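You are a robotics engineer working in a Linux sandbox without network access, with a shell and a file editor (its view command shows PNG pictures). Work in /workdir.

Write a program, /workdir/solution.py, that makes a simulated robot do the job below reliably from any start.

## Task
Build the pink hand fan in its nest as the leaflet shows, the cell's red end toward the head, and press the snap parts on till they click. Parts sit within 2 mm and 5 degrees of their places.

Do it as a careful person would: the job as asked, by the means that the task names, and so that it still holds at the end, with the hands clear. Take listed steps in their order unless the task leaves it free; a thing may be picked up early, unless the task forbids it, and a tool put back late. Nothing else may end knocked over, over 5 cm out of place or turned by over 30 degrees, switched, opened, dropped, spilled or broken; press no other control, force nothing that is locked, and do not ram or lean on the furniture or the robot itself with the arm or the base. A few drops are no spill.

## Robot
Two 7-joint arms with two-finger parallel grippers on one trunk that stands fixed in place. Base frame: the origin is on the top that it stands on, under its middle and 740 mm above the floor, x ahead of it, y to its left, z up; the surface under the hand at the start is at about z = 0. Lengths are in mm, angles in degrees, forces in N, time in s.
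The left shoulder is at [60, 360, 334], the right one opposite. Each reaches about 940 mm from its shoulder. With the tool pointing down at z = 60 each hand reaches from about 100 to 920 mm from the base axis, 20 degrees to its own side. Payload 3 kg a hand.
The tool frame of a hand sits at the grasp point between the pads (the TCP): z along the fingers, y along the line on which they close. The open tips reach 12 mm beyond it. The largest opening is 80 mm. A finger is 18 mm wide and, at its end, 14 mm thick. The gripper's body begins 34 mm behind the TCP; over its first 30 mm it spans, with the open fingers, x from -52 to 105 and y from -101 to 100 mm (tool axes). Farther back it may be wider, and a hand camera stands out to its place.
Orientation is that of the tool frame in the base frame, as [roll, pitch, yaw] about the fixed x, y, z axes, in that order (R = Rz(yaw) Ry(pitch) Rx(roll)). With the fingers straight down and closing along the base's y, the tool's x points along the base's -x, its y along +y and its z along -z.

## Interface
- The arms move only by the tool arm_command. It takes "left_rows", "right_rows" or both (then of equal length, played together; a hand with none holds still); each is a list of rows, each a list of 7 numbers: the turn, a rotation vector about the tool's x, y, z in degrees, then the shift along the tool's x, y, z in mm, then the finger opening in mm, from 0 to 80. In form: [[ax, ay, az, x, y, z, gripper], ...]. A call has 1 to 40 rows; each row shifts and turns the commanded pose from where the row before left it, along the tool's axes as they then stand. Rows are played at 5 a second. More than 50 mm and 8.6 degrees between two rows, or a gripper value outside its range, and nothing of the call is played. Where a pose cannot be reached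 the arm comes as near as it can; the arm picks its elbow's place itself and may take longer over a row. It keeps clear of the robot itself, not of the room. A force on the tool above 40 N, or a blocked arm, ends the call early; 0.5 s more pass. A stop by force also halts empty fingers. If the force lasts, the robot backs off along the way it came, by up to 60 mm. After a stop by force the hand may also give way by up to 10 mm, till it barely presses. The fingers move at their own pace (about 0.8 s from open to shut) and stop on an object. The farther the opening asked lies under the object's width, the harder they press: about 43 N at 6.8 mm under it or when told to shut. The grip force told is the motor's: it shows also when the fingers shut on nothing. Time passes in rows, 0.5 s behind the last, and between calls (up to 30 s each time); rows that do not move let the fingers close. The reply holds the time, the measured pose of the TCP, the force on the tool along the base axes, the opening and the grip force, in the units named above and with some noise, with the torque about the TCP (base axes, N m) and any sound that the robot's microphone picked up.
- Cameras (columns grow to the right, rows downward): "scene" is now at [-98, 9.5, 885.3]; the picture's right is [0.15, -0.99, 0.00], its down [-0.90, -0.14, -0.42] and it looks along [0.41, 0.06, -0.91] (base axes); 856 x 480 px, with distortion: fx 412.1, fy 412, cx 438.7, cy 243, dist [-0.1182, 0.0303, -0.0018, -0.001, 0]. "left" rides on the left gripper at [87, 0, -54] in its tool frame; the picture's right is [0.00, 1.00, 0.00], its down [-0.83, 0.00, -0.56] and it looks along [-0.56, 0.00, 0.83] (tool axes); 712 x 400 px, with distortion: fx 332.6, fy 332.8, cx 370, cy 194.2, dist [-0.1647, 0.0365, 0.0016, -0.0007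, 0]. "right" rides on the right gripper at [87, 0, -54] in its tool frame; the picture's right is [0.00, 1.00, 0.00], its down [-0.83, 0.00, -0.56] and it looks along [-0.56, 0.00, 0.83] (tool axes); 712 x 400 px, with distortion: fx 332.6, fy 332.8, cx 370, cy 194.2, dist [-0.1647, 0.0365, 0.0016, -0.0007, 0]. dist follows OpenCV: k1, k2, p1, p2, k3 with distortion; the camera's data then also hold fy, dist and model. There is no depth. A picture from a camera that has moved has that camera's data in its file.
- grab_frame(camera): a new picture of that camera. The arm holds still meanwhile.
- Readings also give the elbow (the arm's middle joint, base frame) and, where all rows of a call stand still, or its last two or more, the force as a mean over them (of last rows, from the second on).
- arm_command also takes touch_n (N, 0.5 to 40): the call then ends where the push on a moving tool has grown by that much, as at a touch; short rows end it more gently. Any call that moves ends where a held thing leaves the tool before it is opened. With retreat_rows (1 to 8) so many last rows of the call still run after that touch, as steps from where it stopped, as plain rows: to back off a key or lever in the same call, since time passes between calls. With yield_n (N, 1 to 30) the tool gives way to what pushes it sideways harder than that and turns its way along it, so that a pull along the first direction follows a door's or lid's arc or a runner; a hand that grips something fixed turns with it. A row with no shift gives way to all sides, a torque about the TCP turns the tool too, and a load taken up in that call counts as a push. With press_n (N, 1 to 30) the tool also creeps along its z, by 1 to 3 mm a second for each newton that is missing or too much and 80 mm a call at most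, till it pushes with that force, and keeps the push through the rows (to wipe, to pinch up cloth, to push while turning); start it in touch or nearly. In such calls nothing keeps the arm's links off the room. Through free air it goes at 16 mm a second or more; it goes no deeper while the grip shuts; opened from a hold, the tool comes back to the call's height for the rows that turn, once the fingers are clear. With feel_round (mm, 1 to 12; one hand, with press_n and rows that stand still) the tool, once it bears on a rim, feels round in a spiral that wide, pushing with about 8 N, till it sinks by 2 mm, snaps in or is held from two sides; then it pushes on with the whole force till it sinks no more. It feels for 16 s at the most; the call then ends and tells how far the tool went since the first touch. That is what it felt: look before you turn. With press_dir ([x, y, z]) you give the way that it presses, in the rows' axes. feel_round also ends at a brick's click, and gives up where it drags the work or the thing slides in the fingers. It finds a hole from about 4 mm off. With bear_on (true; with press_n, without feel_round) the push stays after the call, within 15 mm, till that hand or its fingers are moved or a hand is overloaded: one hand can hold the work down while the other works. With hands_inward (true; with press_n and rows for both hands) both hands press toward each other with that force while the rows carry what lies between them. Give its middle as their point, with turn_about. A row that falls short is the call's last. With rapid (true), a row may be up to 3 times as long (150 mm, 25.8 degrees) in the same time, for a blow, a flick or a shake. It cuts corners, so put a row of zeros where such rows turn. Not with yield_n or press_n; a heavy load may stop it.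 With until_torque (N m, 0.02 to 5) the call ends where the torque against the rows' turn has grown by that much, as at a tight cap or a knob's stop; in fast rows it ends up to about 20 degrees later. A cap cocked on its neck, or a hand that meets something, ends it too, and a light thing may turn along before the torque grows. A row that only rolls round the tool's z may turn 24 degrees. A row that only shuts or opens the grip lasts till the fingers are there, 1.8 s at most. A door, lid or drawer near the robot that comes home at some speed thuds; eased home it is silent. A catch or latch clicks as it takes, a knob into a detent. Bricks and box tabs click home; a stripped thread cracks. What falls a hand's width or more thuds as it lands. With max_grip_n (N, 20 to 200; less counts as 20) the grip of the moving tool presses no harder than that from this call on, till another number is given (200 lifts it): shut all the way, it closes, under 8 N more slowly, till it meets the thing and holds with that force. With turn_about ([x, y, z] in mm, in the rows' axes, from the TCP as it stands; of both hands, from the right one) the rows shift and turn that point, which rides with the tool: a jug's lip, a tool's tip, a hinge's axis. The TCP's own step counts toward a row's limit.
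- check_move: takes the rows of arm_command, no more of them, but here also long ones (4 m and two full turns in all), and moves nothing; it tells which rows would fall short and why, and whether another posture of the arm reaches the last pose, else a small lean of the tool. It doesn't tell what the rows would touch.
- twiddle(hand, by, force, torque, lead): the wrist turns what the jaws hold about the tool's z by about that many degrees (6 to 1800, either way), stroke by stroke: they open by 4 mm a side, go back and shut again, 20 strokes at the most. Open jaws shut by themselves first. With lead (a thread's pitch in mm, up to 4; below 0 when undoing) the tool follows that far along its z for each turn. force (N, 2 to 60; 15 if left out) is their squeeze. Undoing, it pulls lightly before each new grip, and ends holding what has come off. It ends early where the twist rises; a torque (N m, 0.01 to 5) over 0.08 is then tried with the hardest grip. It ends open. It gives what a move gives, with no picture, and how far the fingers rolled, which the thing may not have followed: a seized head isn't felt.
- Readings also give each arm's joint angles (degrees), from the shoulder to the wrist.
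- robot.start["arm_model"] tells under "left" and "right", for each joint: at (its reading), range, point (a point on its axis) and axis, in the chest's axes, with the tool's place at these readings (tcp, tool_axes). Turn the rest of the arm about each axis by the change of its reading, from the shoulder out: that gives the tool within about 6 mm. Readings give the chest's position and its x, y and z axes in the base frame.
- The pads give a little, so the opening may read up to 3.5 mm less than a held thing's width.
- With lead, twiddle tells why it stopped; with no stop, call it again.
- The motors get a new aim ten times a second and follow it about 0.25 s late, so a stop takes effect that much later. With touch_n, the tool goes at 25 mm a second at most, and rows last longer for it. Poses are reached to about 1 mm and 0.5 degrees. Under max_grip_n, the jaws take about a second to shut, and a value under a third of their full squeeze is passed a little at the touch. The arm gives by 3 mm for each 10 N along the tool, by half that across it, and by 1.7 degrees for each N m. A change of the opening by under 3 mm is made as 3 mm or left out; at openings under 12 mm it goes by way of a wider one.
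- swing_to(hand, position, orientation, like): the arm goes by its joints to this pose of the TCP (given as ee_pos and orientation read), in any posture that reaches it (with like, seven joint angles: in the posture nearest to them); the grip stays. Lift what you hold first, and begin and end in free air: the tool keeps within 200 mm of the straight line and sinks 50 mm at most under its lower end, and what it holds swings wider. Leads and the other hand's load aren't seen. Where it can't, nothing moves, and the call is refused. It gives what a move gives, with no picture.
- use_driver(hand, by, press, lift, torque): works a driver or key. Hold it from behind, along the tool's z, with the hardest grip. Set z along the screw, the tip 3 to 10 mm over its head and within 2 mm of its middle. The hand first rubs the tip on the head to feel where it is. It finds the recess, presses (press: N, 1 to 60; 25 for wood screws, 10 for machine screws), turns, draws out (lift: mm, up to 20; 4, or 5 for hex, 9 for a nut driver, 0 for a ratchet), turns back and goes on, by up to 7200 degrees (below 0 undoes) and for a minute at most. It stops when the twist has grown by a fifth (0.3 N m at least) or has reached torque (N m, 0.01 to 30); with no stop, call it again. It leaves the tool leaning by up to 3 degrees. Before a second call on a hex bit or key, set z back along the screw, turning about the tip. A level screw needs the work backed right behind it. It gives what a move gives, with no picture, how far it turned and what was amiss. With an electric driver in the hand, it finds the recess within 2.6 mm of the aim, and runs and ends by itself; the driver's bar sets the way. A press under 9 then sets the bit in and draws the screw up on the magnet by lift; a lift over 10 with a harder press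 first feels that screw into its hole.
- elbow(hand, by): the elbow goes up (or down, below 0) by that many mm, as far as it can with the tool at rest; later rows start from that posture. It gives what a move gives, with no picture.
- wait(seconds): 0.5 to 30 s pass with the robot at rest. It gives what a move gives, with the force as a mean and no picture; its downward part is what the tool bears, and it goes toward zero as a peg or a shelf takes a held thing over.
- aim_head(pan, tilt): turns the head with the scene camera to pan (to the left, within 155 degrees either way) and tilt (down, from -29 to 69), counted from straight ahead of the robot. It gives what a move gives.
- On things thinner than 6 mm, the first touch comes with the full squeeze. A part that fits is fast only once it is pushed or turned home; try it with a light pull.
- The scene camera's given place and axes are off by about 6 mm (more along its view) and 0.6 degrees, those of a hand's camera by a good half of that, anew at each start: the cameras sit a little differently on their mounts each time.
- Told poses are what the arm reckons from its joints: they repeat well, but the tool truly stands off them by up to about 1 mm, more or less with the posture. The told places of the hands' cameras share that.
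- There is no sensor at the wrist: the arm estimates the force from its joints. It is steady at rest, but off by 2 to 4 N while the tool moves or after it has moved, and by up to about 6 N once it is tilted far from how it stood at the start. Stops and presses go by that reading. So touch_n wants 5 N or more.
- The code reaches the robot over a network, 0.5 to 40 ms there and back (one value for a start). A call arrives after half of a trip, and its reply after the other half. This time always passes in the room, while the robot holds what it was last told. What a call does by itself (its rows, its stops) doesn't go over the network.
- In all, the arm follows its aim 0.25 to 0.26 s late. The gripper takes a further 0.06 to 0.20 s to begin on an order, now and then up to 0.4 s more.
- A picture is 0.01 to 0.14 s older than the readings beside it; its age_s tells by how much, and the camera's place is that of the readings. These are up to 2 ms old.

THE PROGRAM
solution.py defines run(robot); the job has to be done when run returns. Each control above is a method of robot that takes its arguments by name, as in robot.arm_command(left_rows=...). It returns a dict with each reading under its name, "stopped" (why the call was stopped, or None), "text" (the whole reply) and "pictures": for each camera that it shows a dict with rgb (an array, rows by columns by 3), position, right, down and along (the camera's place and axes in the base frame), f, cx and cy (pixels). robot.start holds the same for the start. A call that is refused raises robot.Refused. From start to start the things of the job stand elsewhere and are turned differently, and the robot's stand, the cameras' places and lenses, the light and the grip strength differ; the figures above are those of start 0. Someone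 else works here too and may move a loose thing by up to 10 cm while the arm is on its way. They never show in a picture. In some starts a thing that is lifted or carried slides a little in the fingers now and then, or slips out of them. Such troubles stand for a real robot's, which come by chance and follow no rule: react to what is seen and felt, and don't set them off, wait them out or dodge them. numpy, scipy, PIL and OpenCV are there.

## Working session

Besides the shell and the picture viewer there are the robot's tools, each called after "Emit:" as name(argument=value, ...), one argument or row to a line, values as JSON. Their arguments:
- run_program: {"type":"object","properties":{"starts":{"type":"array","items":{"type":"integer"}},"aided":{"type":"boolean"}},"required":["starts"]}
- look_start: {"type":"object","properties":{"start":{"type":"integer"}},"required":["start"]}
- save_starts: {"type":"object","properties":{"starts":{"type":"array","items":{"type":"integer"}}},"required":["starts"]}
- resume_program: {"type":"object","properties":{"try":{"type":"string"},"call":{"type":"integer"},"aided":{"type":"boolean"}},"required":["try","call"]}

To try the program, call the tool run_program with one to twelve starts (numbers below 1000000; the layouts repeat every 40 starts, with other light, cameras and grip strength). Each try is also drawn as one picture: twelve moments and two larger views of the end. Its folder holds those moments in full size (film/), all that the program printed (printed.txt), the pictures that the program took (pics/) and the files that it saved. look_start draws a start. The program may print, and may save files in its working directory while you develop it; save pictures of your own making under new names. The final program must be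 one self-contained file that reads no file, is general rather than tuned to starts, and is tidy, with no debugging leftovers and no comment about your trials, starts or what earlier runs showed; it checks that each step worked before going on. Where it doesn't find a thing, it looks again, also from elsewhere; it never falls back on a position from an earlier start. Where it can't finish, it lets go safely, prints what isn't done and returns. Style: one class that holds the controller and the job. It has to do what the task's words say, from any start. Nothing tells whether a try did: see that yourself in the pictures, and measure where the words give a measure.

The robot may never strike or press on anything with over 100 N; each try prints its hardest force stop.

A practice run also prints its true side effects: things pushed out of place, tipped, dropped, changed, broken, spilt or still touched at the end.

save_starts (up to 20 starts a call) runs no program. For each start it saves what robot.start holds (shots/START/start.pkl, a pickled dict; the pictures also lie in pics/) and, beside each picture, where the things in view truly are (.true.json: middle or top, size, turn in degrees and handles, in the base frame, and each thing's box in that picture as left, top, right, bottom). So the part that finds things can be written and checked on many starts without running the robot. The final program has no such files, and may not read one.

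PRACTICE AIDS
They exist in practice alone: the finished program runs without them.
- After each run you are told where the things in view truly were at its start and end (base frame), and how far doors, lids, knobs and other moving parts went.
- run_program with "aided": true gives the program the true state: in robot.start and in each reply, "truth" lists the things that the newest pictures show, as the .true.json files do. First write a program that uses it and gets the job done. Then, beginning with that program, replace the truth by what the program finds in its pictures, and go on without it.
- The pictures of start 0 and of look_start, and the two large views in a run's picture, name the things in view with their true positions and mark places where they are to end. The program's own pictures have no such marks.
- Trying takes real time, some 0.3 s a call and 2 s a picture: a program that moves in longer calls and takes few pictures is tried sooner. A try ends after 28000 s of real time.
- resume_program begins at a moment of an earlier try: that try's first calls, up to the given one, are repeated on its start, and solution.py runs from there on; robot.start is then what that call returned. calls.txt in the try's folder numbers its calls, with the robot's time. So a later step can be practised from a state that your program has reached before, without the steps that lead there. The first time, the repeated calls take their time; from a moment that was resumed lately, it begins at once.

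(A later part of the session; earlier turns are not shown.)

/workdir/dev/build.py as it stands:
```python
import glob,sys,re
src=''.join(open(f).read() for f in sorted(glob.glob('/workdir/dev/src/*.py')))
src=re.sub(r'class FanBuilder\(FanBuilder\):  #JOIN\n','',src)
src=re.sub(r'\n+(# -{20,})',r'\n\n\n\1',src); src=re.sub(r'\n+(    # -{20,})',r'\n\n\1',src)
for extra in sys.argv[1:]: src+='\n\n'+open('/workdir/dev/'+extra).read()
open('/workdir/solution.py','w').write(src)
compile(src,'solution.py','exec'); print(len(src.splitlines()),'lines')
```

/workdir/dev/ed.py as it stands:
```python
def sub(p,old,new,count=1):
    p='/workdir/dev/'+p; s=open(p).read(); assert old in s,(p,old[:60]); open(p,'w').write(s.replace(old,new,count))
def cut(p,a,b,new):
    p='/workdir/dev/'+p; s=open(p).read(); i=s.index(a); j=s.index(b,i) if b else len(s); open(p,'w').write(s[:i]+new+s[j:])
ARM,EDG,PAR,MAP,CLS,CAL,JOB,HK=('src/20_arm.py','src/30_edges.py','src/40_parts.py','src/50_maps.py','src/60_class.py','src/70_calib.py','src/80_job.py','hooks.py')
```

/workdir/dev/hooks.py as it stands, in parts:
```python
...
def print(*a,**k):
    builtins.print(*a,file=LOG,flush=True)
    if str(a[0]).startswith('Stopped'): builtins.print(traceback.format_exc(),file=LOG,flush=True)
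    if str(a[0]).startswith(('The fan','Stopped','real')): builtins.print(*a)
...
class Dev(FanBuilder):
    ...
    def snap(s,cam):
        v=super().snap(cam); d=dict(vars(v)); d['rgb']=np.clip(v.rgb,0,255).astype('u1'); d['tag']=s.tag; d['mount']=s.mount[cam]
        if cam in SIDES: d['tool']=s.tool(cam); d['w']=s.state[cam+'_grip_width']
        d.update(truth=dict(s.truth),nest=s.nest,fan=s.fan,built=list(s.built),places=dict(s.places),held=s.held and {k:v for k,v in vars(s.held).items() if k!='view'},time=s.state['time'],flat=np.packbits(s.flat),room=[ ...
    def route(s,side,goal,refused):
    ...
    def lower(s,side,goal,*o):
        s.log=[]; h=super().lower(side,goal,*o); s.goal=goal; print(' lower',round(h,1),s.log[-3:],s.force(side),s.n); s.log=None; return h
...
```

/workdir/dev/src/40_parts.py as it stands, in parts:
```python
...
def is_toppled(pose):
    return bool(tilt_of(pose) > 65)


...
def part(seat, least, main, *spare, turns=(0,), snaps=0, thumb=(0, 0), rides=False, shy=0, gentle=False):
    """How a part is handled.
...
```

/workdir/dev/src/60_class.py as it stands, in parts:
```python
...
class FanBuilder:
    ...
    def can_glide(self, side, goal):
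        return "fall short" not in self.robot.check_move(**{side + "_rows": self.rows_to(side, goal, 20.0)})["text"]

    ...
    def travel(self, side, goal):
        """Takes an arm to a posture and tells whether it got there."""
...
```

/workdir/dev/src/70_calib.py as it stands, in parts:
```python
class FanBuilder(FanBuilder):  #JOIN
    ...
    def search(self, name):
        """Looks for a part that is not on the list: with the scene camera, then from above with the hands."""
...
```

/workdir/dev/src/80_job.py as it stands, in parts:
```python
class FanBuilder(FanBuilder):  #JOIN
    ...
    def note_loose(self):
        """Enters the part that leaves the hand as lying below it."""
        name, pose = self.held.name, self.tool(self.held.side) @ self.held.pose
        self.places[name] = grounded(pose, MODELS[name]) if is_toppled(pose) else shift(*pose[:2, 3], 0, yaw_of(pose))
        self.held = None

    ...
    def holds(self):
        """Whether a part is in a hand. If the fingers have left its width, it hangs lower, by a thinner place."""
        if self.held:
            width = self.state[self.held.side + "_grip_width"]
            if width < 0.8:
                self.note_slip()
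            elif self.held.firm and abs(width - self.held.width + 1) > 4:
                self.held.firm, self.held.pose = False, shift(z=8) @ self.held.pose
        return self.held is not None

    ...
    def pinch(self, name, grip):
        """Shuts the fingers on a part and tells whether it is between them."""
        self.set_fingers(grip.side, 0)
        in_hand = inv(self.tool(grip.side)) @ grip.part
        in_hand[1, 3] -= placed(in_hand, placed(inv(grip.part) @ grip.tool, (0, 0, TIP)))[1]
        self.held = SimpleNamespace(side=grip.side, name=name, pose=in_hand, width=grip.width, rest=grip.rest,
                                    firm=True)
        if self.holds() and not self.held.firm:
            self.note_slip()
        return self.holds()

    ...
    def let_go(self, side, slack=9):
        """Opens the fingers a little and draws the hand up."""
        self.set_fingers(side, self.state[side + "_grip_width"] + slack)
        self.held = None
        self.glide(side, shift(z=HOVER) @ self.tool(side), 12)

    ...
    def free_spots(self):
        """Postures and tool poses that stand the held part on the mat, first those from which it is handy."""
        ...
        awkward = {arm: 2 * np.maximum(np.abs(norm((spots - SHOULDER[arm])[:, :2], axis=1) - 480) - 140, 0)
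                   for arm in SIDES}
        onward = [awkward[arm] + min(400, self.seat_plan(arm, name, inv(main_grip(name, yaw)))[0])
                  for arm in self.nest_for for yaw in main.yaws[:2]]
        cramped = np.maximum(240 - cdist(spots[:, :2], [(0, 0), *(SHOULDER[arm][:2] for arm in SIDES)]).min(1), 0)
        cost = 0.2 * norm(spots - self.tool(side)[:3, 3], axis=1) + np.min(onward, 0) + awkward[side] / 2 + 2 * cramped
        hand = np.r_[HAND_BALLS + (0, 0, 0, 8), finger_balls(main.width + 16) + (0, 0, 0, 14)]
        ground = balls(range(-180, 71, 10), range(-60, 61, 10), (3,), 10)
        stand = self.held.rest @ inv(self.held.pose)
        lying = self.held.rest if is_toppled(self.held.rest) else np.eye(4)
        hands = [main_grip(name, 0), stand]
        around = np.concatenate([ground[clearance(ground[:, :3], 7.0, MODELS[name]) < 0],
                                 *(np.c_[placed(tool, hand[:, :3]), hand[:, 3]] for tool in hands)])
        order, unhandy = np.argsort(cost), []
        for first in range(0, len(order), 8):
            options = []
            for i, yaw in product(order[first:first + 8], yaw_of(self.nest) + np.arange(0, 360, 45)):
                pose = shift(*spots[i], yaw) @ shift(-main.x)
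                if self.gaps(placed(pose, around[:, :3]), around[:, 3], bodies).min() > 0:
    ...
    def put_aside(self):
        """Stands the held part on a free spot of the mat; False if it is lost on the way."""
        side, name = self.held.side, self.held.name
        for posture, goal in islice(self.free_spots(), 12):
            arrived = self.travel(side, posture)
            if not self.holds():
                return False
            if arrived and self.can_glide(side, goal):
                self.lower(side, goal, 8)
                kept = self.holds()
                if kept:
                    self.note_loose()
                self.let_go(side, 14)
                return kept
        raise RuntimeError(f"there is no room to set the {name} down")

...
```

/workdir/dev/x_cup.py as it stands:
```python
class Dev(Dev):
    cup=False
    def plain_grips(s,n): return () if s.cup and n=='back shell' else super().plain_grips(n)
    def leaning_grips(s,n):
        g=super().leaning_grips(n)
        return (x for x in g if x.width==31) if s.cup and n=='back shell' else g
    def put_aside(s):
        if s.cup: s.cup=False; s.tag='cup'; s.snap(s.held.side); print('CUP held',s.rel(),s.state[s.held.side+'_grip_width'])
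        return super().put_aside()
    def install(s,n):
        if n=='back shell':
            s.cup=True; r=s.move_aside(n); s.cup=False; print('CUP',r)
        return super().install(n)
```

```bash
cd /workdir; grep -H "CUP\|GAUGE\|SLIP\|STOP" runs/073*/log.txt | cut -c10-200; tail -32 runs/073_start320/log.txt | cut -c1-170
```

```text
start312/log.txt:CUP held ('TRUE', [-0.2, 59.8, 5.1], 0, 90) 29.9
start312/log.txt:CUP True
start312/log.txt:  STOP 140 swing_to stopped (right hand): the held thing left the tool; the commanded pose is now the measured one
start312/log.txt: SLIP motor [339.  46.  60.] 141 22
start312/log.txt:  STOP 282 swing_to stopped (right hand): the held thing left the tool; the commanded pose is now the measured one
start312/log.txt: SLIP rotor [ 384. -241.   67.] 283 37
start312/log.txt:  STOP 423 arm_command stopped in row 3 (left hand): the held thing left the tool; the commanded pose is now the measured one
start312/log.txt: SLIP cell [ 265. -369.   50.] 424 51
start312/log.txt:GAUGE 0.3 [-1.2 -0.8 -0.9] (array([1., 0.]), 0.0, 0, [24.0, 44.0], [303.0, -20.0, 20.0], 0, '')
start313/log.txt:CUP held ('TRUE', [-0.6, 59.9, 6.2], 0, -89) 29.7
start313/log.txt:CUP True
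start313/log.txt:  STOP 137 arm_command stopped in row 10 (right hand): the force on the tool passed its limit at 40 N (the readings are from after the stop); the commanded pose is now the me
start313/log.txt:GAUGE 0.3 [-1.1 -1.6 -0.7] (array([1., 1.]), 0.0, 0, [24.0, 44.0], [353.0, -70.0, 20.0], 0, '')
start314/log.txt:CUP held ('TRUE', [0.7, -59.8, 6.2], 1, 90) 29.8
start314/log.txt:CUP True
start314/log.txt:GAUGE 0.5 [-0.8 -1.5  1. ] (array([0., 0.]), -3.0, 0, [24.0, 44.0], [354.0, 30.0, 20.0], 0, '')
start315/log.txt:CUP held ('TRUE', [52.1, -30.7, 5.7], 0, 30) 29.9
start315/log.txt:CUP True
start315/log.txt:GAUGE 0.6 [-1.3 -1.   0.9] (array([0., 0.]), 0.0, 0, [24.0, 44.0], [353.0, 30.0, 20.0], 0, '')
start316/log.txt:CUP held ('TRUE', [51.9, -29.7, 5.9], 1, 30) 29.6
start316/log.txt:CUP True
start316/log.txt:GAUGE 0.1 [0.1 1.9 0.5] (array([0., 0.]), 0.0, 0, [24.0, 44.0], [354.0, -20.0, 20.0], 0, '')
start317/log.txt:CUP held ('TRUE', [52.5, -30.2, 5.6], 1, 30) 29.8
start317/log.txt:  STOP 71 arm_command stopped in row 9 (left hand): the force on the tool passed its limit at 40 N (the readings are from after the stop); the commanded pose is now the measu
start317/log.txt:CUP True
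start317/log.txt:GAUGE 0.3 [-0.8  0.4 -0.4] (array([0., 0.]), 0.0, 0, [24.0, 44.0], [354.0, 30.0, 20.0], 0, '')
start318/log.txt:CUP held ('TRUE', [-52.0, -30.2, 6.2], 1, -30) 29.8
start318/log.txt:CUP True
start318/log.txt:GAUGE 0.3 [-1.  1.  1.] (array([0., 0.]), 0.0, 0, [24.0, 44.0], [354.0, 30.0, 20.0], 0, '')
start319/log.txt:CUP held ('TRUE', [51.1, 30.4, 6.8], 1, -30) 29.6
start319/log.txt:CUP True
start319/log.txt:  STOP 268 arm_command stopped in row 3 (left hand): the arm was blocked (arm near the robot's body); the commanded pose is now the measured one
start319/log.txt:GAUGE 0.3 [ 0.   1.3 -1.9] (array([0., 0.]), 0.0, 0, [24.0, 44.0], [303.0, -20.0, 20.0], 0, '')
start320/log.txt:CUP held ('TRUE', [0.4, 59.9, 5.6], 1, -90) 29.6
start320/log.txt:    s.cup=True; r=s.move_aside(n); s.cup=False; print('CUP',r)
start321/log.txt:CUP held ('TRUE', [-51.2, 29.6, 5.6], 0, 30) 29.8
start321/log.txt:CUP True
start321/log.txt:GAUGE 0.7 [ 0.6 -1.3  3.6] (array([0., 0.]), 0.0, 0, [24.0, 44.0], [354.0, 429.0, 20.0], 0, '')
start322/log.txt:CUP held ('TRUE', [-51.2, 30.9, 5.9], 0, 30) 29.9
start322/log.txt:CUP True
start322/log.txt:GAUGE 0.4 [-1.8 -0.4 -1.3] (array([0., 0.]), 0.0, 0, [24.0, 44.0], [353.0, 29.0, 20.0], 0, '')
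start347/log.txt:CUP held ('TRUE', [0.0, 59.8, 6.3], 1, -90) 29.6
start347/log.txt:CUP True
start347/log.txt:GAUGE 0.4 [-0.3  1.5  1. ] (array([0., 0.]), 0.0, 0, [24.0, 44.0], [354.0, 430.0, 20.0], 0, '')
 handy? back shell [ 109. -123.] 45 ('left', 207, np.True_)
  route right [ 109. -123.   66.] None 0 3.4
 handy? back shell [109. -98.] 45 ('left', 218, np.True_)
  route right [110. -98.  66.] None 0 6.0
Stopped: there is no room to set the back shell down. Not fitted: back shell, motor, clamp ring, rotor, front guard, badge, cell, switch board, handle shell, push button.
Traceback (most recent call last):
  File "solution.py", line 1885, in build
    side = self.install(name)
  File "solution.py", line 2025, in install
    s.cup=True; r=s.move_aside(n); s.cup=False; print('CUP',r)
                  ~~~~~~~~~~~~^^^
  File "solution.py", line 2001, in move_aside
    def move_aside(s,n,**k): print('--- move aside',n,k); return super().move_aside(n,**k)
                                                                 ~~~~~~~~~~~~~~~~~~^^^^^^^
  File "solution.py", line 1829, in move_aside
    if self.take(name, grip) and self.put_aside():
                                 ~~~~~~~~~~~~~~^^
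  File "solution.py", line 2022, in put_aside
    return super().put_aside()
           ~~~~~~~~~~~~~~~~~^^
  File "solution.py", line 2003, in put_aside
    n=s.held.name; s.tag='aside '+n; r=super().put_aside(); print(' aside',n,r,six(s.places[n])[[0,1,5]] if n in s.places else None); return r
                                       ~~~~~~~~~~~~~~~~~^^
  File "solution.py", line 1708, in put_aside
    raise RuntimeError(f"there is no room to set the {name} down")
RuntimeError: there is no room to set the back shell down

 handy? back shell [ 109. -123.] 45 ('left', 207, np.True_)
  route right [ 109. -123.   66.] None 0 3.6
 handy? back shell [109. -98.] 45 ('left', 218, np.True_)
  route right [110. -98.  66.] None 0 6.0
real 215 cpu 45
```

```bash
cd /workdir; head -60 runs/073_start320/log.txt | cut -c1-190 | sed -n 12,60p; grep -B6 -A3 "STOP 71" runs/073_start317/log.txt | cut -c1-190;  grep -B8 -A6 "STOP 268" runs/073_start319/log.txt | cut -c1-190; sed -n 107,125p dev/src/20_arm.py
```

```text
 fit switch board [146.   125.43   0.  ] 84 tilt 0 0.96 77
 grip switch board ('right', 72, 'aside', 21, 84, 0, '', '', '', [79, 21, 1, 138, -1, 21, -3]) 0.1
 fit switch board [145.88 125.76   0.  ] 83 tilt 0 0.99 82
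 grip switch board ('right', 52, 'aside', 21, 83, 0, '', '', '', [79, 21, 1, 138, -1, 21, -3]) 0.1
 take True 63 10.9 34.1
 handy? switch board [388. -45.] 45 ('right', 82, np.True_)
 lower 0.1 [[0.0, -0.2, 0.0], [-0.3, 0.0, 0.3], [-0.4, -0.2, 8.1]] [-0.5  0.9  1. ] 69
 aside switch board True [387.52 -45.42  45.02]
--- move aside back shell {}
 grip back shell ('right', 189, 'aside', 46, 89, 0, '', '', '', [69, 38, 1, 105, -1, 37, -19]) 0.7
 fit back shell [281.24 247.2    0.04] 0 tilt 0 0.93 199
 grip back shell ('right', 171, 'aside', 46, 90, 0, '', '', '', [69, 38, 1, 105, -1, 37, -19]) 0.6
 take True 82 29.6 33.8
CUP held ('TRUE', [0.4, 59.9, 5.6], 1, -90) 29.6
 handy? back shell [ 109. -123.] 45 ('left', 207, np.True_)
  route right [ 109. -123.   66.] None 0 3.4
 handy? back shell [109. -98.] 45 ('left', 218, np.True_)
  route right [110. -98.  66.] None 0 6.0
Stopped: there is no room to set the back shell down. Not fitted: back shell, motor, clamp ring, rotor, front guard, badge, cell, switch board, handle shell, push button.
Traceback (most recent call last):
  File "solution.py", line 1885, in build
    side = self.install(name)
  File "solution.py", line 2025, in install
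    s.cup=True; r=s.move_aside(n); s.cup=False; print('CUP',r)
                  ~~~~~~~~~~~~^^^
  File "solution.py", line 2001, in move_aside
    def move_aside(s,n,**k): print('--- move aside',n,k); return super().move_aside(n,**k)
                                                                 ~~~~~~~~~~~~~~~~~~^^^^^^^
  File "solution.py", line 1829, in move_aside
    if self.take(name, grip) and self.put_aside():
                                 ~~~~~~~~~~~~~~^^
  File "solution.py", line 2022, in put_aside
    return super().put_aside()
           ~~~~~~~~~~~~~~~~~^^
  File "solution.py", line 2003, in put_aside
    n=s.held.name; s.tag='aside '+n; r=super().put_aside(); print(' aside',n,r,six(s.places[n])[[0,1,5]] if n in s.places else None); return r
                                       ~~~~~~~~~~~~~~~~~^^
  File "solution.py", line 1708, in put_aside
    raise RuntimeError(f"there is no room to set the {name} down")
RuntimeError: there is no room to set the back shell down

 handy? back shell [ 109. -123.] 45 ('left', 207, np.True_)
  route right [ 109. -123.   66.] None 0 3.6
 handy? back shell [109. -98.] 45 ('left', 218, np.True_)
  route right [110. -98.  66.] None 0 6.0
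real 215 cpu 45
 fit back shell [438.18 192.85   0.04] -8 tilt 0 0.61 109
 fit back shell [438.18 192.85   0.04] -8 tilt 0 0.61 109
 grip back shell ('left', 157, 'aside', 46, -38, 0, '', '', '', [22, 13, 2, 153, -2, 14, -13]) 0.5
 take True 63 29.8 34.5
CUP held ('TRUE', [52.5, -30.2, 5.6], 1, 30) 29.8
 handy? back shell [429. 205.] 0 ('left', 43, np.True_)
  STOP 71 arm_command stopped in row 9 (left hand): the force on the tool passed its limit at 40 N (the readings are from after the stop); the commanded pose is now the measured one
 lower 0.0 [[-0.1, 0.1, 0.0], [0.4, -0.1, 0.2], [-0.3, 0.5, 8.0]] [0.5 0.  0.5] 71
 aside back shell True [428.52 205.62  -0.05]
CUP True
  REFUSED swing_to left [  23. -186.   61.] [54, 29, 31, 133, -47, 10, 16] [65, 31, 18, 133, -52, -3, 19] it found no way there; nothing
  REFUSED swing_to left [  23. -186.   61.] [52, 27, 31, 132, -43, 21, 15] [65, 31, 18, 133, -52, -3, 19] it found no way there; nothing
  REFUSED swing_to left [  23. -186.   61.] [58, 29, 24, 133, -48, 9, 17] [65, 31, 18, 133, -52, -3, 19] it found no way there; nothing
 grip badge ('left', 533, 'aside', 51, -113, 28, '', '', '', [79, 32, 3, 136, -48, -18, 17]) 2.3
  REFUSED swing_to left [  25. -181.   59.] [58, 30, 24, 133, -48, 9, 17] [79, 32, 3, 136, -48, -18, 17] it found no way there; nothing
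  REFUSED swing_to left [  38. -184.   58.] [58, 30, 24, 133, -48, 9, 17] [69, 31, 14, 135, -48, -4, 17] it found no way there; nothing
 fit badge [  12.89 -207.89    0.01] 0 tilt 0 0.97 72
 grip badge ('left', 558, 'aside', 51, -113, 28, '', '', '', [89, 33, -9, 133, -63, -21, 35]) 3.0
  STOP 268 arm_command stopped in row 3 (left hand): the arm was blocked (arm near the robot's body); the commanded pose is now the measured one
 reach False [ 8.69 19.81 40.16] [ 0.3 -1.6 -1.3] ['handle shell', 'cell rest', 'cell', 'switch board', 'push button', 'badge']
 take False 271 51.2 0.0
 grip badge ('left', 573, 'aside', 51, -93, 12, '', '', '', [45, 39, 44, 126, -67, 25, 49]) 3.4
  REFUSED swing_to left [  87. -175.   77.] [79, 31, 4, 137, -46, -17, 16] [52, 28, 31, 132, -43, 21, 15] it found no way there; nothing
 fit badge [  13.44 -207.3     0.01] 0 tilt 0 0.97 72
 grip badge ('left', 548, 'aside', 51, -93, 12, '', '', '', [44, 39, 45, 127, -68, 26, 49]) 2.7
def way_stations(side, start, goal):
    """Postures through which an arm may go from one to another: raised ones on the way, and drawn-in ones."""
    stations, ends = [], [tool_at(side, start)[:3, 3], tool_at(side, goal)[:3, 3]]
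    for share in (0, 0.25, 0.5, 0.75, 1):
        between = start + share * (goal - start)
        for rise in (0, 40, 100, 220):
            position = ends[0] + share * (ends[1] - ends[0]) + (0, 0, rise)
            found = postures(side, pose_of(position, tool_at(side, between)[:3, :3]))
            if len(found):
                stations.append(found[np.abs(found - between).sum(1).argmin()])
    shapes = [PARKED, PARKED + (0, 0, 0, 25, 0, -35, 0)]
    for radius, height in ((330, 130), (360, 240), (400, 380), (520, 150), (520, 380)):
        found = postures(side, shift(*SHOULDER[side][:2]) @ shift(radius, 0, height) @ DOWN)
        shapes.append(found[strain(found).argmin()])
    for shape in shapes:
        for q1 in (start[0] + start[2], goal[0] + goal[2], (start[0] + start[2] + goal[0] + goal[2]) / 2, 0):
            stations += [np.r_[np.clip(q1, -150, 150), shape[1:6], q7] for q7 in (start[6], goal[6])]
    return np.array(stations)
```

```bash
cd /workdir; cat > /tmp/s.py <<'E'
import glob,re
n=0
for f in sorted(glob.glob('runs/0[3-7]*/log.txt')):
    L=open(f).read().split('\n'); part=''; n+=1
    for i,l in enumerate(L):
        if l.startswith('====='): part=l[6:20]
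        m=re.search(r'STOP \d+ (\w+) stopped ?(in row \d+)?.*limit at (\d+) N',l)
        if m: print(f[5:-8],part.ljust(14),m[1],m[2],m[3],'|',L[i+1][:95])
print(n)
E
python /tmp/s.py
```

```text
032_start212 motor 85 126.3 arm_command in row 10 40 |  lower -0.8 [[-0.5, 0.6, 0.0], [-0.5, 0.6, 0.7], [-0.3, -0.0, 2.2]] [-0.6 -0.4 -1.2] 106
033_start224 clamp ring 137 arm_command in row 1 40 |  insert True ([413.0, 131.0, 24.0], [19.0, 29.0], 127.0, 0)
034_start240 clamp ring 640 arm_command in row 9 40 |  lower 2.1 [[-0.2, 0.2, -0.4], [-0.5, -0.2, 0.4], [0.0, -0.0, 10.1]] [ 0.3  1.4 -0.6] 678
034_start249 motor 570 989. arm_command in row 1 40 |  take False 738 21.3 0.1
034_start252 motor 602 974. arm_command in row 10 40 |  lower -0.9 [[-0.2, -0.1, -0.2], [-0.1, 0.0, -0.4], [-0.7, 0.0, 2.1]] [ 1.1 -1.8 -1.5] 623
034_start252 clamp ring 632 arm_command in row 8 40 |  lower 2.4 [[-0.6, -0.4, -0.0], [-0.3, -0.4, -0.0], [0.4, -0.0, 10.4]] [ 1.5  1.3 -0.7] 795
034_start256                arm_command in row 9 40 |  lower 0.1 [[0.3, -0.0, 0.1], [0.2, 0.2, 0.3], [0.2, 0.3, 8.1]] [-1.1 -1.6 -0.2] 177
035_start249                arm_command in row 10 40 |  lower 0.1 [[-0.4, -0.4, -0.0], [-0.2, 0.6, 0.6], [0.3, 0.6, 8.1]] [-1.3 -0.4  0.4] 135
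036_start264 motor 99 162.2 arm_command in row 10 40 |  lower -1.0 [[-0.4, 0.1, 0.1], [-0.4, 0.1, 0.3], [0.4, -0.5, 2.0]] [-1.8  0.3  1.2] 123
036_start275 motor 85 127.1 arm_command in row 1 40 |  press False -0.5/8 -0.5/9 -0.5/12 -0.4/2 -0.4/3 -0.4/6 -0.4/9 -0.4/14 -0.4/16 -0.4/4 [0.32 0.8
037_start284 handle shell 3 swing_to None 49 |  handy? handle shell [239. 180.] 0 ('right', 47, np.True_)
038_start284 rotor 197 297. arm_command in row 1 45 |  press True 0.8/2 0.8/1 0.5/8 0.5/12 0.4/18 0.4/20 -0.4/0 -0.3/-0 [ 0.66 -0.52]
038_start297                arm_command in row 1 57 |  take True 92 4.3 40.3
038_start299 rotor 180 256. arm_command in row 1 43 |  press True 0.7/2 0.7/5 0.6/10 0.5/16 0.2/15 0.1/18 0.1/20 0.0/23 -0.4/3 0.2/1 [0.59 0.75]
042_start1048 rotor 156 207. arm_command in row 1 43 |  press True 0.8/3 0.8/6 0.5/7 0.7/10 0.6/14 0.3/16 -0.3/-1 -0.3/-0 [ 0.42 -0.05]
042_start1053 rotor 196 271. arm_command in row 1 40 |  press True 1.0/5 0.9/10 1.3/10 1.2/6 1.0/16 0.9/19 0.0/2 0.3/2 [0.19 0.29]
043_start1066 motor 117 167. arm_command in row 10 40 |  lower -0.3 [[-0.3, -0.5, 0.0], [-0.2, 0.3, -0.2], [0.2, 0.5, 2.7]] [1.1 1.3 2.5] 138
043_start1070 motor 94 157.0 arm_command in row 10 40 |  lower -0.4 [[0.4, 0.6, 0.0], [0.3, 0.4, 0.3], [0.5, -0.0, 2.6]] [ 0.2 -0.3  1.3] 172
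043_start1074 clamp ring 125 arm_command in row 1 40 |   STOP 154 arm_command stopped in row 1 (left hand): the force on the tool passed its limit at 
043_start1074 clamp ring 125 arm_command in row 1 40 |  press True 1.0/1 0.9/4 0.9/6 0.8/11 0.8/13 0.7/16 0.5/-1 0.4/0 [ 0.36 -0.53]
047_start1022 motor 86 143.0 arm_command in row 10 40 |  lower -0.9 [[-0.2, 0.3, -0.2], [0.0, 0.4, 0.2], [0.6, 0.3, 2.1]] [1.2 0.3 1.1] 111
047_start1054 rotor 239 323. arm_command in row 1 53 |  press True 0.9/2 0.8/7 0.8/8 0.8/11 0.8/13 0.5/15 0.5/18 0.3/20 -0.4/0 -0.3/-1 [0.46 0.52]
047_start264 rotor 183 276. arm_command in row 1 40 |  press True 1.0/3 1.0/5 0.9/8 0.9/11 0.8/13 0.8/16 0.8/18 0.7/20 0.7/22 -0.5/3 0.5/1 [0.19 0.54
047_start53 rotor 175 253. arm_command in row 1 41 |  press True 0.5/4 0.5/7 0.6/9 0.5/12 0.4/16 0.6/18 0.5/18 -0.4/1 -0.4/-0 [0.91 1.72]
048_start2032                arm_command in row 10 40 |  lower 0.6 [[0.2, 0.7, 0.1], [0.4, 0.6, -0.6], [-0.1, 0.5, 8.6]] [-0.6 -1.4  0.6] 57
048_start3034 rotor 163 236. arm_command in row 1 40 |  press True 0.6/4 0.6/6 0.5/9 0.5/11 0.4/16 0.2/19 0.2/21 -0.3/2 0.3/-0 [0.22 0.1 ]
050_start1009 motor 81 124.7 arm_command in row 1 40 |  press False -0.6/2 -0.6/4 -0.6/7 -0.7/10 -0.7/12 -0.7/18 -0.6/3 [0.61 1.18]
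050_start1064 motor 100 155. arm_command in row 1 65 |  press False -0.8/6 -1.0/8 -1.0/11 -0.9/2 -1.0/4 -1.0/6 -1.0/9 -1.0/15 -1.0/17 -1.0/4 [0.51 0.0
071_start306 motor 98 148.1 arm_command in row 10 40 |  lower 0.3 [[-0.7, 0.2, -0.4], [-0.4, 0.3, -0.3], [-0.8, -0.6, 3.3]] [ 0.5 -0.4 -1.6] 119
071_start308 back shell 66  arm_command in row 10 40 |  lower -0.0 [[-0.1, -0.3, 0.8], [-0.4, 0.0, -0.1], [-0.4, -0.4, 3.0]] [-1.3  0.3  1. ] 90
071_start308 rotor 169 253. arm_command in row 1 42 |  press True 0.9/4 0.8/6 0.5/11 0.5/13 0.5/16 0.4/18 0.4/21 -0.3/2 0.3/0 [ 0.45 -0.33]
073_start313 motor 116 174. arm_command in row 10 40 |  lower -0.4 [[0.5, 0.2, -0.1], [-0.2, 0.1, -0.5], [-0.1, 0.4, 2.6]] [-0.8 -0.5 -1.7] 137
073_start317                arm_command in row 9 40 |  lower 0.0 [[-0.1, 0.1, 0.0], [0.4, -0.1, 0.2], [-0.3, 0.5, 8.0]] [0.5 0.  0.5] 71
195
```

```bash
cd /workdir/dev; grep -n "held\.width\|held\.rest" src/*.py | cut -c1-170; cat > /tmp/e.py <<'E'
from ed import *
sub(JOB,'''        self.held = SimpleNamespace(side=grip.side, name=name, pose=in_hand, width=grip.width, rest=grip.rest,
                                    firm=True)
''','''        self.held = SimpleNamespace(side=grip.side, name=name, pose=in_hand, grip=grip, firm=True)
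''')
sub(JOB,'abs(width - self.held.width + 1)','abs(width - self.held.grip.width + 1)')
sub(JOB,'''        stand = self.held.rest @ inv(self.held.pose)
        lying = self.held.rest if is_toppled(self.held.rest) else np.eye(4)
''','''        rest = self.held.grip.rest
        stand, lying = rest @ inv(self.held.pose), rest if is_toppled(rest) else np.eye(4)
''')
sub(JOB,'''        """Stands the held part on a free spot of the mat; False if it is lost on the way."""
        side, name = self.held.side, self.held.name
        for posture, goal in islice(self.free_spots(), 12):
            arrived = self.travel(side, posture)
            if not self.holds():
                return False
            if arrived and self.can_glide(side, goal):
                self.lower(side, goal, 8)
                kept = self.holds()
                if kept:
                    self.note_loose()
                self.let_go(side, 14)
                return kept
''','''        """Stands the held part on a free spot of the mat and tells whether that worked.

        Where the hand gets to none, the part goes back to where it lay, to be taken in another way.
        """
        side, name, grip = self.held.side, self.held.name, self.held.grip
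        for posture, goal in chain(islice(self.free_spots(), 12), [(grip.posture, grip.tool)]):
            arrived = self.travel(side, posture)
            if not self.holds():
                return False
            if arrived and self.can_glide(side, goal):
                self.lower(side, goal, 8)
                kept, back = self.holds(), goal is grip.tool
                if kept:
                    self.note_loose()
                self.let_go(side, 9 if back else 14)
                self.barred += [(side, goal)] * back
                return kept and not back
''')
sub(HK,"if k!='view'}","if k not in ('view','grip')}")
E
./ee; cd ..; python dev/build.py hooks.py x_cup.py
```

```text
src/80_job.py:191:            elif self.held.firm and abs(width - self.held.width + 1) > 4:
src/80_job.py:302:        stand = self.held.rest @ inv(self.held.pose)
src/80_job.py:303:        lying = self.held.rest if is_toppled(self.held.rest) else np.eye(4)
2029 lines
```

```bash
cd /workdir; sed -i "s/if s.cup: s.cup=False; s.tag='cup'; s.snap(s.held.side); print/if s.cup: s.tag='cup'; s.snap(s.held.side); print/" dev/x_cup.py; python dev/build.py hooks.py x_cup.py
```

```text
2029 lines
```

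Emit:
run_program(
  starts=[320,323,324,325,326,327,328,329,330,331,332,333],
  aided=true,
)

```text
start 320: the program ran to its end; ended at 672 s after 520 calls; force stops 0; side effects: none; picture: runs/074_start320/film.png
truly, at the start (base frame, mm): fan back shell middle [221.0, 248.0, 10.0], turned -90.0 degrees; small fan motor middle [367.0, -139.0, 13.0], turned 31.0 degrees; switch board middle [151.0, 32.0, 10.0], turned -8.0 degrees; motor clamp ring middle [340.0, -82.0, 5.0], turned 143.0 degrees; six-bladed rotor middle [338.0, -265.0, 7.0], turned 21.0 degrees; front guard middle [406.0, 361.0, 16.0], turned -105.0 degrees; guard badge middle [140.0, -240.0, 5.0], turned 80.0 degrees; rechargeable cell middle [262.0, -23.0, 9.0], turned 106.0 degrees; handle shell middle [277.0, 399.0, 9.0], turned -19.0 degrees; push button middle [208.0, -196.0, 5.0], turned -66.0 degrees; hand fan leaflet middle [560.0, 47.0, 133.0], turned -89.0 degrees; unfinished fan middle [331.0, -413.0, 34.0], turned -93.0 degrees
truly, at the end (base frame, mm): fan back shell middle [304.0, 79.0, 20.0], turned -90.0 degrees; motor clamp ring middle [364.0, 79.0, 24.0], turned 142.0 degrees; six-bladed rotor middle [363.0, 79.0, 37.0], turned 94.0 degrees; front guard middle [364.0, 79.0, 40.0], turned -172.0 degrees; guard badge middle [364.0, 79.0, 53.0], turned -156.0 degrees; handle shell middle [255.0, 79.0, 29.0], turned -91.0 degrees; push button middle [296.0, 79.0, 43.0], turned 114.0 degrees
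The fan is built.
real 655 cpu 95

start 323: the program ran to its end; ended at 630 s after 515 calls; force stops 0; side effects: none; picture: runs/074_start323/film.png
truly, at the start (base frame, mm): fan back shell middle [366.0, 215.0, 10.0], turned -85.0 degrees; small fan motor middle [104.0, -220.0, 13.0], turned -98.0 degrees; switch board middle [257.0, -257.0, 10.0], turned -152.0 degrees; motor clamp ring middle [423.0, -329.0, 5.0], turned 14.0 degrees; six-bladed rotor middle [295.0, -319.0, 7.0], turned -110.0 degrees; front guard middle [538.0, 393.0, 16.0], turned -160.0 degrees; guard badge middle [407.0, -227.0, 5.0], turned 151.0 degrees; rechargeable cell middle [396.0, 26.0, 19.0], turned -65.0 degrees; handle shell middle [361.0, 375.0, 9.0], turned -18.0 degrees; push button middle [455.0, -107.0, 5.0], turned -35.0 degrees; hand fan leaflet middle [610.0, 54.0, 133.0], turned -88.0 degrees; unfinished fan middle [381.0, -463.0, 34.0], turned -93.0 degrees; unfinished fan middle [466.0, -547.0, 34.0], turned -87.0 degrees; cell rest middle [288.0, -135.0, 9.0], turned -90.0 degrees; unfinished fan middle [291.0, -549.0, 34.0], turned -85.0 degrees; unfinished fan middle [466.0, -628.0, 34.0], turned -92.0 degrees
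truly, at the end (base frame, mm): fan back shell middle [353.0, 29.0, 20.0], turned -90.0 degrees; switch board middle [343.0, 28.0, 34.0], turned -91.0 degrees; six-bladed rotor middle [413.0, 30.0, 37.0], turned -28.0 degrees; front guard middle [413.0, 29.0, 40.0], turned 160.0 degrees; guard badge middle [413.0, 29.0, 53.0], turned 171.0 degrees; rechargeable cell middle [287.0, 29.0, 24.0], turned -90.0 degrees; handle shell middle [304.0, 29.0, 29.0], turned -90.0 degrees; push button middle [346.0, 28.0, 43.0], turned -14.0 degrees
The fan is built.
real 627 cpu 67

start 324: the program ran to its end; ended at 702 s after 520 calls; force stops 0; side effects: none; picture: runs/074_start324/film.png
truly, at the start (base frame, mm): fan back shell middle [267.0, 193.0, 10.0], turned -97.0 degrees; small fan motor middle [184.0, -254.0, 13.0], turned -90.0 degrees; switch board middle [368.0, -349.0, 16.0], turned -122.0 degrees; motor clamp ring middle [47.0, -85.0, 5.0], turned 50.0 degrees; six-bladed rotor middle [321.0, -243.0, 7.0], turned 18.0 degrees; front guard middle [505.0, 345.0, 16.0], turned -177.0 degrees; guard badge middle [259.0, -343.0, 5.0], turned -112.0 degrees; rechargeable cell middle [343.0, -100.0, 9.0], turned 178.0 degrees; handle shell middle [44.0, 191.0, 9.0], turned -49.0 degrees; push button middle [352.0, -344.0, 5.0], turned -14.0 degrees; hand fan leaflet middle [519.0, 30.0, 133.0], turned -90.0 degrees; unfinished fan middle [366.0, -547.0, 34.0], turned -87.0 degrees; unfinished fan middle [281.0, -463.0, 34.0], turned -93.0 degrees; unfinished fan middle [366.0, -628.0, 34.0], turned -92.0 degrees; unfinished fan middle [191.0, -549.0, 34.0], turned -85.0 degrees; unfinished fan middle [191.0, -622.0, 34.0], turned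 -94.0 degrees
truly, at the end (base frame, mm): fan back shell middle [254.0, 31.0, 20.0], turned -90.0 degrees; switch board middle [242.0, 31.0, 34.0], turned -88.0 degrees; motor clamp ring middle [314.0, 31.0, 24.0], turned -172.0 degrees; six-bladed rotor middle [313.0, 31.0, 37.0], turned 88.0 degrees; front guard middle [314.0, 31.0, 40.0], turned -137.0 degrees; guard badge middle [314.0, 31.0, 53.0], turned -51.0 degrees; rechargeable cell middle [188.0, 31.0, 24.0], turned -90.0 degrees; handle shell middle [205.0, 31.0, 29.0], turned -90.0 degrees; push button middle [246.0, 31.0, 43.0], turned 108.0 degrees
The fan is built.
real 688 cpu 115

start 325: the program ran to its end; ended at 596 s after 465 calls; force stops 0; side effects: none; picture: runs/074_start325/film.png
truly, at the start (base frame, mm): fan back shell middle [255.0, 537.0, 10.0], turned -85.0 degrees; small fan motor middle [380.0, 152.0, 13.0], turned 159.0 degrees; switch board middle [346.0, 64.0, 10.0], turned 50.0 degrees; motor clamp ring middle [463.0, 161.0, 5.0], turned -54.0 degrees; six-bladed rotor middle [407.0, -30.0, 7.0], turned -5.0 degrees; front guard middle [377.0, 731.0, 16.0], turned 35.0 degrees; guard badge middle [115.0, 90.0, 5.0], turned -126.0 degrees; rechargeable cell middle [124.0, 6.0, 9.0], turned 99.0 degrees; handle shell middle [472.0, 603.0, 9.0], turned 99.0 degrees; push button middle [423.0, 235.0, 5.0], turned 5.0 degrees; hand fan leaflet middle [627.0, 330.0, 133.0], turned -90.0 degrees; unfinished fan middle [381.0, -163.0, 34.0], turned -93.0 degrees; cell rest middle [288.0, 165.0, 9.0], turned -90.0 degrees; unfinished fan middle [466.0, -248.0, 34.0], turned -87.0 degrees
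truly, at the end (base frame, mm): fan back shell middle [354.0, 330.0, 20.0], turned -90.0 degrees; switch board middle [342.0, 330.0, 34.0], turned -90.0 degrees; motor clamp ring middle [414.0, 330.0, 24.0], turned -54.0 degrees; six-bladed rotor middle [413.0, 330.0, 37.0], turned 31.0 degrees; front guard middle [414.0, 330.0, 40.0], turned -5.0 degrees; guard badge middle [414.0, 330.0, 53.0], turned 34.0 degrees; handle shell middle [305.0, 330.0, 29.0], turned -90.0 degrees; push button middle [346.0, 330.0, 43.0], turned -76.0 degrees
The fan is built.
real 590 cpu 71

start 326: the program ran to its end; ended at 623 s after 473 calls; force stops 0; side effects: none; picture: runs/074_start326/film.png
truly, at the start (base frame, mm): fan back shell middle [244.0, 68.0, 10.0], turned -63.0 degrees; small fan motor middle [97.0, -104.0, 13.0], turned -176.0 degrees; switch board middle [286.0, -319.0, 10.0], turned 119.0 degrees; motor clamp ring middle [391.0, -281.0, 5.0], turned 158.0 degrees; six-bladed rotor middle [322.0, -397.0, 7.0], turned -91.0 degrees; front guard middle [345.0, 330.0, 16.0], turned 65.0 degrees; guard badge middle [536.0, -385.0, 5.0], turned -79.0 degrees; handle shell middle [284.0, 209.0, 9.0], turned -89.0 degrees; push button middle [89.0, -238.0, 5.0], turned 168.0 degrees; hand fan leaflet middle [550.0, -62.0, 133.0], turned -89.0 degrees; unfinished fan middle [331.0, -563.0, 34.0], turned -93.0 degrees; unfinished fan middle [416.0, -647.0, 34.0], turned -87.0 degrees; unfinished fan middle [241.0, -649.0, 34.0], turned -85.0 degrees; unfinished fan middle [416.0, -728.0, 34.0], turned -92.0 degrees; unfinished fan middle [241.0, -722.0, 34.0], turned -94.0 degrees; cell rest middle [238.0, -235.0, 9.0], turned -90.0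 degrees
truly, at the end (base frame, mm): fan back shell middle [304.0, -70.0, 20.0], turned -90.0 degrees; six-bladed rotor middle [364.0, -71.0, 37.0], turned 150.0 degrees; front guard middle [364.0, -70.0, 40.0], turned 8.0 degrees; guard badge middle [364.0, -70.0, 53.0], turned -119.0 degrees; handle shell middle [255.0, -70.0, 29.0], turned -90.0 degrees; push button middle [296.0, -70.0, 43.0], turned 40.0 degrees
The fan is built.
real 575 cpu 69

start 327: the program ran to its end; ended at 547 s after 451 calls; force stops 0; side effects: none; picture: runs/074_start327/film.png
truly, at the start (base frame, mm): fan back shell middle [371.0, 79.0, 10.0], turned -98.0 degrees; small fan motor middle [441.0, -237.0, 13.0], turned 75.0 degrees; switch board middle [269.0, -375.0, 10.0], turned 133.0 degrees; motor clamp ring middle [404.0, -169.0, 5.0], turned -153.0 degrees; six-bladed rotor middle [363.0, -359.0, 7.0], turned 86.0 degrees; front guard middle [422.0, 219.0, 16.0], turned 175.0 degrees; guard badge middle [309.0, -456.0, 5.0], turned -163.0 degrees; rechargeable cell middle [422.0, -70.0, 19.0], turned 23.0 degrees; handle shell middle [140.0, 211.0, 9.0], turned 100.0 degrees; push button middle [478.0, -175.0, 5.0], turned -63.0 degrees; hand fan leaflet middle [623.0, -60.0, 133.0], turned -90.0 degrees; unfinished fan middle [381.0, -563.0, 34.0], turned -93.0 degrees; unfinished fan middle [466.0, -647.0, 34.0], turned -87.0 degrees; unfinished fan middle [291.0, -649.0, 34.0], turned -85.0 degrees; unfinished fan middle [466.0, -728.0, 34.0], turned -92.0 degrees; unfinished fan middle [291.0, -722.0, 34.0], turned -94.0 degrees
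truly, at the end (base frame, mm): fan back shell middle [354.0, -70.0, 20.0], turned -90.0 degrees; motor clamp ring middle [414.0, -70.0, 24.0], turned -73.0 degrees; six-bladed rotor middle [414.0, -69.0, 37.0], turned 88.0 degrees; front guard middle [414.0, -70.0, 40.0], turned 175.0 degrees; guard badge middle [414.0, -70.0, 53.0], turned -23.0 degrees; rechargeable cell middle [288.0, -70.0, 24.0], turned -90.0 degrees; handle shell middle [305.0, -70.0, 29.0], turned -90.0 degrees; push button middle [346.0, -69.0, 43.0], turned -43.0 degrees
The fan is built.
real 555 cpu 62

start 328: the program ran to its end; ended at 512 s after 426 calls; force stops 0; side effects: none; picture: runs/074_start328/film.png
truly, at the start (base frame, mm): fan back shell middle [328.0, 114.0, 10.0], turned -102.0 degrees; small fan motor middle [380.0, -349.0, 13.0], turned 98.0 degrees; switch board middle [452.0, -212.0, 10.0], turned -141.0 degrees; motor clamp ring middle [149.0, -139.0, 5.0], turned 32.0 degrees; six-bladed rotor middle [492.0, -431.0, 7.0], turned 73.0 degrees; front guard middle [517.0, 267.0, 16.0], turned -135.0 degrees; guard badge middle [178.0, -234.0, 5.0], turned 38.0 degrees; rechargeable cell middle [474.0, -119.0, 19.0], turned 167.0 degrees; handle shell middle [221.0, 279.0, 9.0], turned -156.0 degrees; push button middle [383.0, -215.0, 5.0], turned -61.0 degrees; hand fan leaflet middle [627.0, -70.0, 133.0], turned -90.0 degrees; unfinished fan middle [381.0, -563.0, 34.0], turned -93.0 degrees; unfinished fan middle [466.0, -647.0, 34.0], turned -87.0 degrees
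truly, at the end (base frame, mm): fan back shell middle [354.0, -70.0, 20.0], turned -90.0 degrees; switch board middle [342.0, -69.0, 34.0], turned -89.0 degrees; six-bladed rotor middle [413.0, -69.0, 37.0], turned 90.0 degrees; front guard middle [414.0, -69.0, 40.0], turned -115.0 degrees; guard badge middle [414.0, -69.0, 53.0], turned 139.0 degrees; rechargeable cell middle [288.0, -70.0, 25.0], turned -90.0 degrees; handle shell middle [305.0, -70.0, 29.0], turned -90.0 degrees; push button middle [346.0, -69.0, 43.0], turned -21.0 degrees
The fan is built.
real 528 cpu 62

start 329: the program ran to its end; ended at 535 s after 427 calls; force stops 0; side effects: none; picture: runs/074_start329/film.png
truly, at the start (base frame, mm): fan back shell middle [361.0, 213.0, 10.0], turned -102.0 degrees; small fan motor middle [412.0, -299.0, 13.0], turned 78.0 degrees; switch board middle [217.0, -228.0, 10.0], turned 97.0 degrees; motor clamp ring middle [425.0, -78.0, 5.0], turned 73.0 degrees; six-bladed rotor middle [550.0, -281.0, 7.0], turned 82.0 degrees; front guard middle [466.0, 361.0, 16.0], turned -76.0 degrees; guard badge middle [137.0, -80.0, 5.0], turned 129.0 degrees; rechargeable cell middle [290.0, -384.0, 9.0], turned -91.0 degrees; handle shell middle [261.0, 352.0, 9.0], turned -124.0 degrees; push button middle [191.0, 84.0, 5.0], turned 25.0 degrees; hand fan leaflet middle [627.0, 30.0, 133.0], turned -90.0 degrees; unfinished fan middle [381.0, -463.0, 34.0], turned -93.0 degrees; cell rest middle [288.0, -135.0, 9.0], turned -90.0 degrees; unfinished fan middle [466.0, -548.0, 34.0], turned -87.0 degrees; unfinished fan middle [291.0, -549.0, 34.0], turned -85.0 degrees
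truly, at the end (base frame, mm): fan back shell middle [354.0, 30.0, 20.0], turned -90.0 degrees; switch board middle [342.0, 30.0, 34.0], turned -90.0 degrees; motor clamp ring middle [414.0, 30.0, 24.0], turned 133.0 degrees; six-bladed rotor middle [414.0, 30.0, 37.0], turned 150.0 degrees; front guard middle [414.0, 30.0, 40.0], turned -76.0 degrees; guard badge middle [414.0, 30.0, 53.0], turned 129.0 degrees; handle shell middle [305.0, 30.0, 29.0], turned -90.0 degrees; push button middle [346.0, 30.0, 43.0], turned -15.0 degrees
The fan is built.
real 546 cpu 68

start 330: the program ran to its end; ended at 610 s after 489 calls; force stops 1, the hardest at 46 N; side effects: none; picture: runs/074_start330/film.png
truly, at the start (base frame, mm): fan back shell middle [307.0, 236.0, 10.0], turned -82.0 degrees; small fan motor middle [357.0, -206.0, 13.0], turned -144.0 degrees; switch board middle [307.0, -262.0, 10.0], turned -88.0 degrees; motor clamp ring middle [392.0, -24.0, 5.0], turned -104.0 degrees; six-bladed rotor middle [42.0, -204.0, 7.0], turned -46.0 degrees; front guard middle [373.0, 409.0, 16.0], turned -30.0 degrees; guard badge middle [113.0, 25.0, 5.0], turned -159.0 degrees; rechargeable cell middle [361.0, -87.0, 9.0], turned -43.0 degrees; handle shell middle [27.0, 206.0, 9.0], turned 10.0 degrees; push button middle [381.0, -279.0, 5.0], turned 60.0 degrees; hand fan leaflet middle [556.0, 70.0, 133.0], turned -88.0 degrees; cell rest middle [238.0, -85.0, 9.0], turned -90.0 degrees; unfinished fan middle [331.0, -413.0, 34.0], turned -93.0 degrees
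truly, at the end (base frame, mm): fan back shell middle [304.0, 80.0, 20.0], turned -90.0 degrees; switch board middle [292.0, 80.0, 34.0], turned -90.0 degrees; six-bladed rotor middle [363.0, 80.0, 37.0], turned 30.0 degrees; front guard middle [364.0, 80.0, 40.0], turned -50.0 degrees; guard badge middle [364.0, 80.0, 53.0], turned 6.0 degrees; rechargeable cell middle [238.0, 80.0, 25.0], turned -91.0 degrees; handle shell middle [255.0, 80.0, 29.0], turned -90.0 degrees; push button middle [296.0, 80.0, 43.0], turned 101.0 degrees
The fan is built.
real 598 cpu 76

start 331: the program ran to its end; ended at 584 s after 461 calls; force stops 0; side effects: none; picture: runs/074_start331/film.png
truly, at the start (base frame, mm): fan back shell middle [373.0, 203.0, 10.0], turned -93.0 degrees; small fan motor middle [383.0, -315.0, 13.0], turned 179.0 degrees; switch board middle [350.0, -260.0, 10.0], turned 112.0 degrees; motor clamp ring middle [340.0, -230.0, 5.0], turned -40.0 degrees; six-bladed rotor middle [125.0, -150.0, 7.0], turned 29.0 degrees; front guard middle [456.0, 390.0, 16.0], turned -167.0 degrees; guard badge middle [217.0, -302.0, 5.0], turned 60.0 degrees; rechargeable cell middle [346.0, -10.0, 19.0], turned -162.0 degrees; handle shell middle [308.0, 384.0, 9.0], turned -175.0 degrees; hand fan leaflet middle [613.0, 30.0, 133.0], turned -92.0 degrees; unfinished fan middle [381.0, -463.0, 34.0], turned -93.0 degrees; unfinished fan middle [466.0, -547.0, 34.0], turned -87.0 degrees
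truly, at the end (base frame, mm): fan back shell middle [354.0, 29.0, 20.0], turned -90.0 degrees; switch board middle [342.0, 29.0, 34.0], turned -91.0 degrees; six-bladed rotor middle [413.0, 29.0, 37.0], turned 91.0 degrees; front guard middle [414.0, 29.0, 40.0], turned 133.0 degrees; guard badge middle [414.0, 29.0, 53.0], turned -164.0 degrees; rechargeable cell middle [288.0, 29.0, 24.0], turned -90.0 degrees; handle shell middle [305.0, 29.0, 29.0], turned -90.0 degrees; push button middle [346.0, 29.0, 43.0], turned 22.0 degrees
The fan is built.
real 588 cpu 83

start 332: the program ran to its end; ended at 503 s after 414 calls; force stops 0; side effects: none; picture: runs/074_start332/film.png
truly, at the start (base frame, mm): fan back shell middle [364.0, 71.0, 10.0], turned -107.0 degrees; small fan motor middle [459.0, -219.0, 13.0], turned 113.0 degrees; switch board middle [487.0, -373.0, 10.0], turned 88.0 degrees; motor clamp ring middle [276.0, -334.0, 5.0], turned -137.0 degrees; six-bladed rotor middle [570.0, -372.0, 7.0], turned -121.0 degrees; front guard middle [406.0, 220.0, 16.0], turned -97.0 degrees; guard badge middle [416.0, -363.0, 5.0], turned 106.0 degrees; rechargeable cell middle [104.0, -165.0, 9.0], turned -29.0 degrees; handle shell middle [233.0, 255.0, 9.0], turned 73.0 degrees; push button middle [315.0, -434.0, 5.0], turned 48.0 degrees; hand fan leaflet middle [627.0, -70.0, 133.0], turned -90.0 degrees; unfinished fan middle [381.0, -563.0, 34.0], turned -93.0 degrees; unfinished fan middle [466.0, -647.0, 34.0], turned -87.0 degrees; unfinished fan middle [291.0, -649.0, 34.0], turned -85.0 degrees; unfinished fan middle [466.0, -728.0, 34.0], turned -92.0 degrees; unfinished fan middle [291.0, -722.0, 34.0], turned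 -94.0 degrees
truly, at the end (base frame, mm): fan back shell middle [354.0, -70.0, 20.0], turned -90.0 degrees; six-bladed rotor middle [413.0, -70.0, 37.0], turned -149.0 degrees; front guard middle [414.0, -69.0, 40.0], turned -157.0 degrees; guard badge middle [414.0, -69.0, 53.0], turned 146.0 degrees; rechargeable cell middle [288.0, -70.0, 24.0], turned -90.0 degrees; handle shell middle [305.0, -70.0, 29.0], turned -90.0 degrees; push button middle [346.0, -69.0, 43.0], turned -12.0 degrees
The fan is built.
real 505 cpu 55

start 333: the program ran to its end; ended at 663 s after 514 calls; force stops 0; side effects: none; picture: runs/074_start333/film.png
truly, at the start (base frame, mm): fan back shell middle [289.0, 215.0, 10.0], turned -111.0 degrees; small fan motor middle [79.0, -145.0, 13.0], turned 157.0 degrees; switch board middle [331.0, 90.0, 20.0], turned 162.0 degrees; motor clamp ring middle [226.0, -241.0, 5.0], turned 166.0 degrees; six-bladed rotor middle [471.0, -288.0, 7.0], turned -75.0 degrees; front guard middle [266.0, 426.0, 16.0], turned -166.0 degrees; guard badge middle [424.0, -169.0, 5.0], turned -58.0 degrees; rechargeable cell middle [311.0, 11.0, 19.0], turned 10.0 degrees; handle shell middle [531.0, 375.0, 9.0], turned -129.0 degrees; push button middle [186.0, 103.0, 5.0], turned 53.0 degrees; hand fan leaflet middle [608.0, 31.0, 133.0], turned -87.0 degrees; unfinished fan middle [381.0, -463.0, 34.0], turned -93.0 degrees; unfinished fan middle [466.0, -547.0, 34.0], turned -87.0 degrees; cell rest middle [288.0, -135.0, 9.0], turned -90.0 degrees
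truly, at the end (base frame, mm): fan back shell middle [354.0, 30.0, 20.0], turned -90.0 degrees; switch board middle [342.0, 31.0, 34.0], turned -89.0 degrees; motor clamp ring middle [414.0, 30.0, 24.0], turned -173.0 degrees; six-bladed rotor middle [413.0, 30.0, 37.0], turned -90.0 degrees; front guard middle [414.0, 30.0, 40.0], turned -8.0 degrees; guard badge middle [414.0, 30.0, 53.0], turned -38.0 degrees; handle shell middle [305.0, 30.0, 29.0], turned -90.0 degrees; push button middle [346.0, 31.0, 43.0], turned -30.0 degrees
The fan is built.
real 641 cpu 87
```

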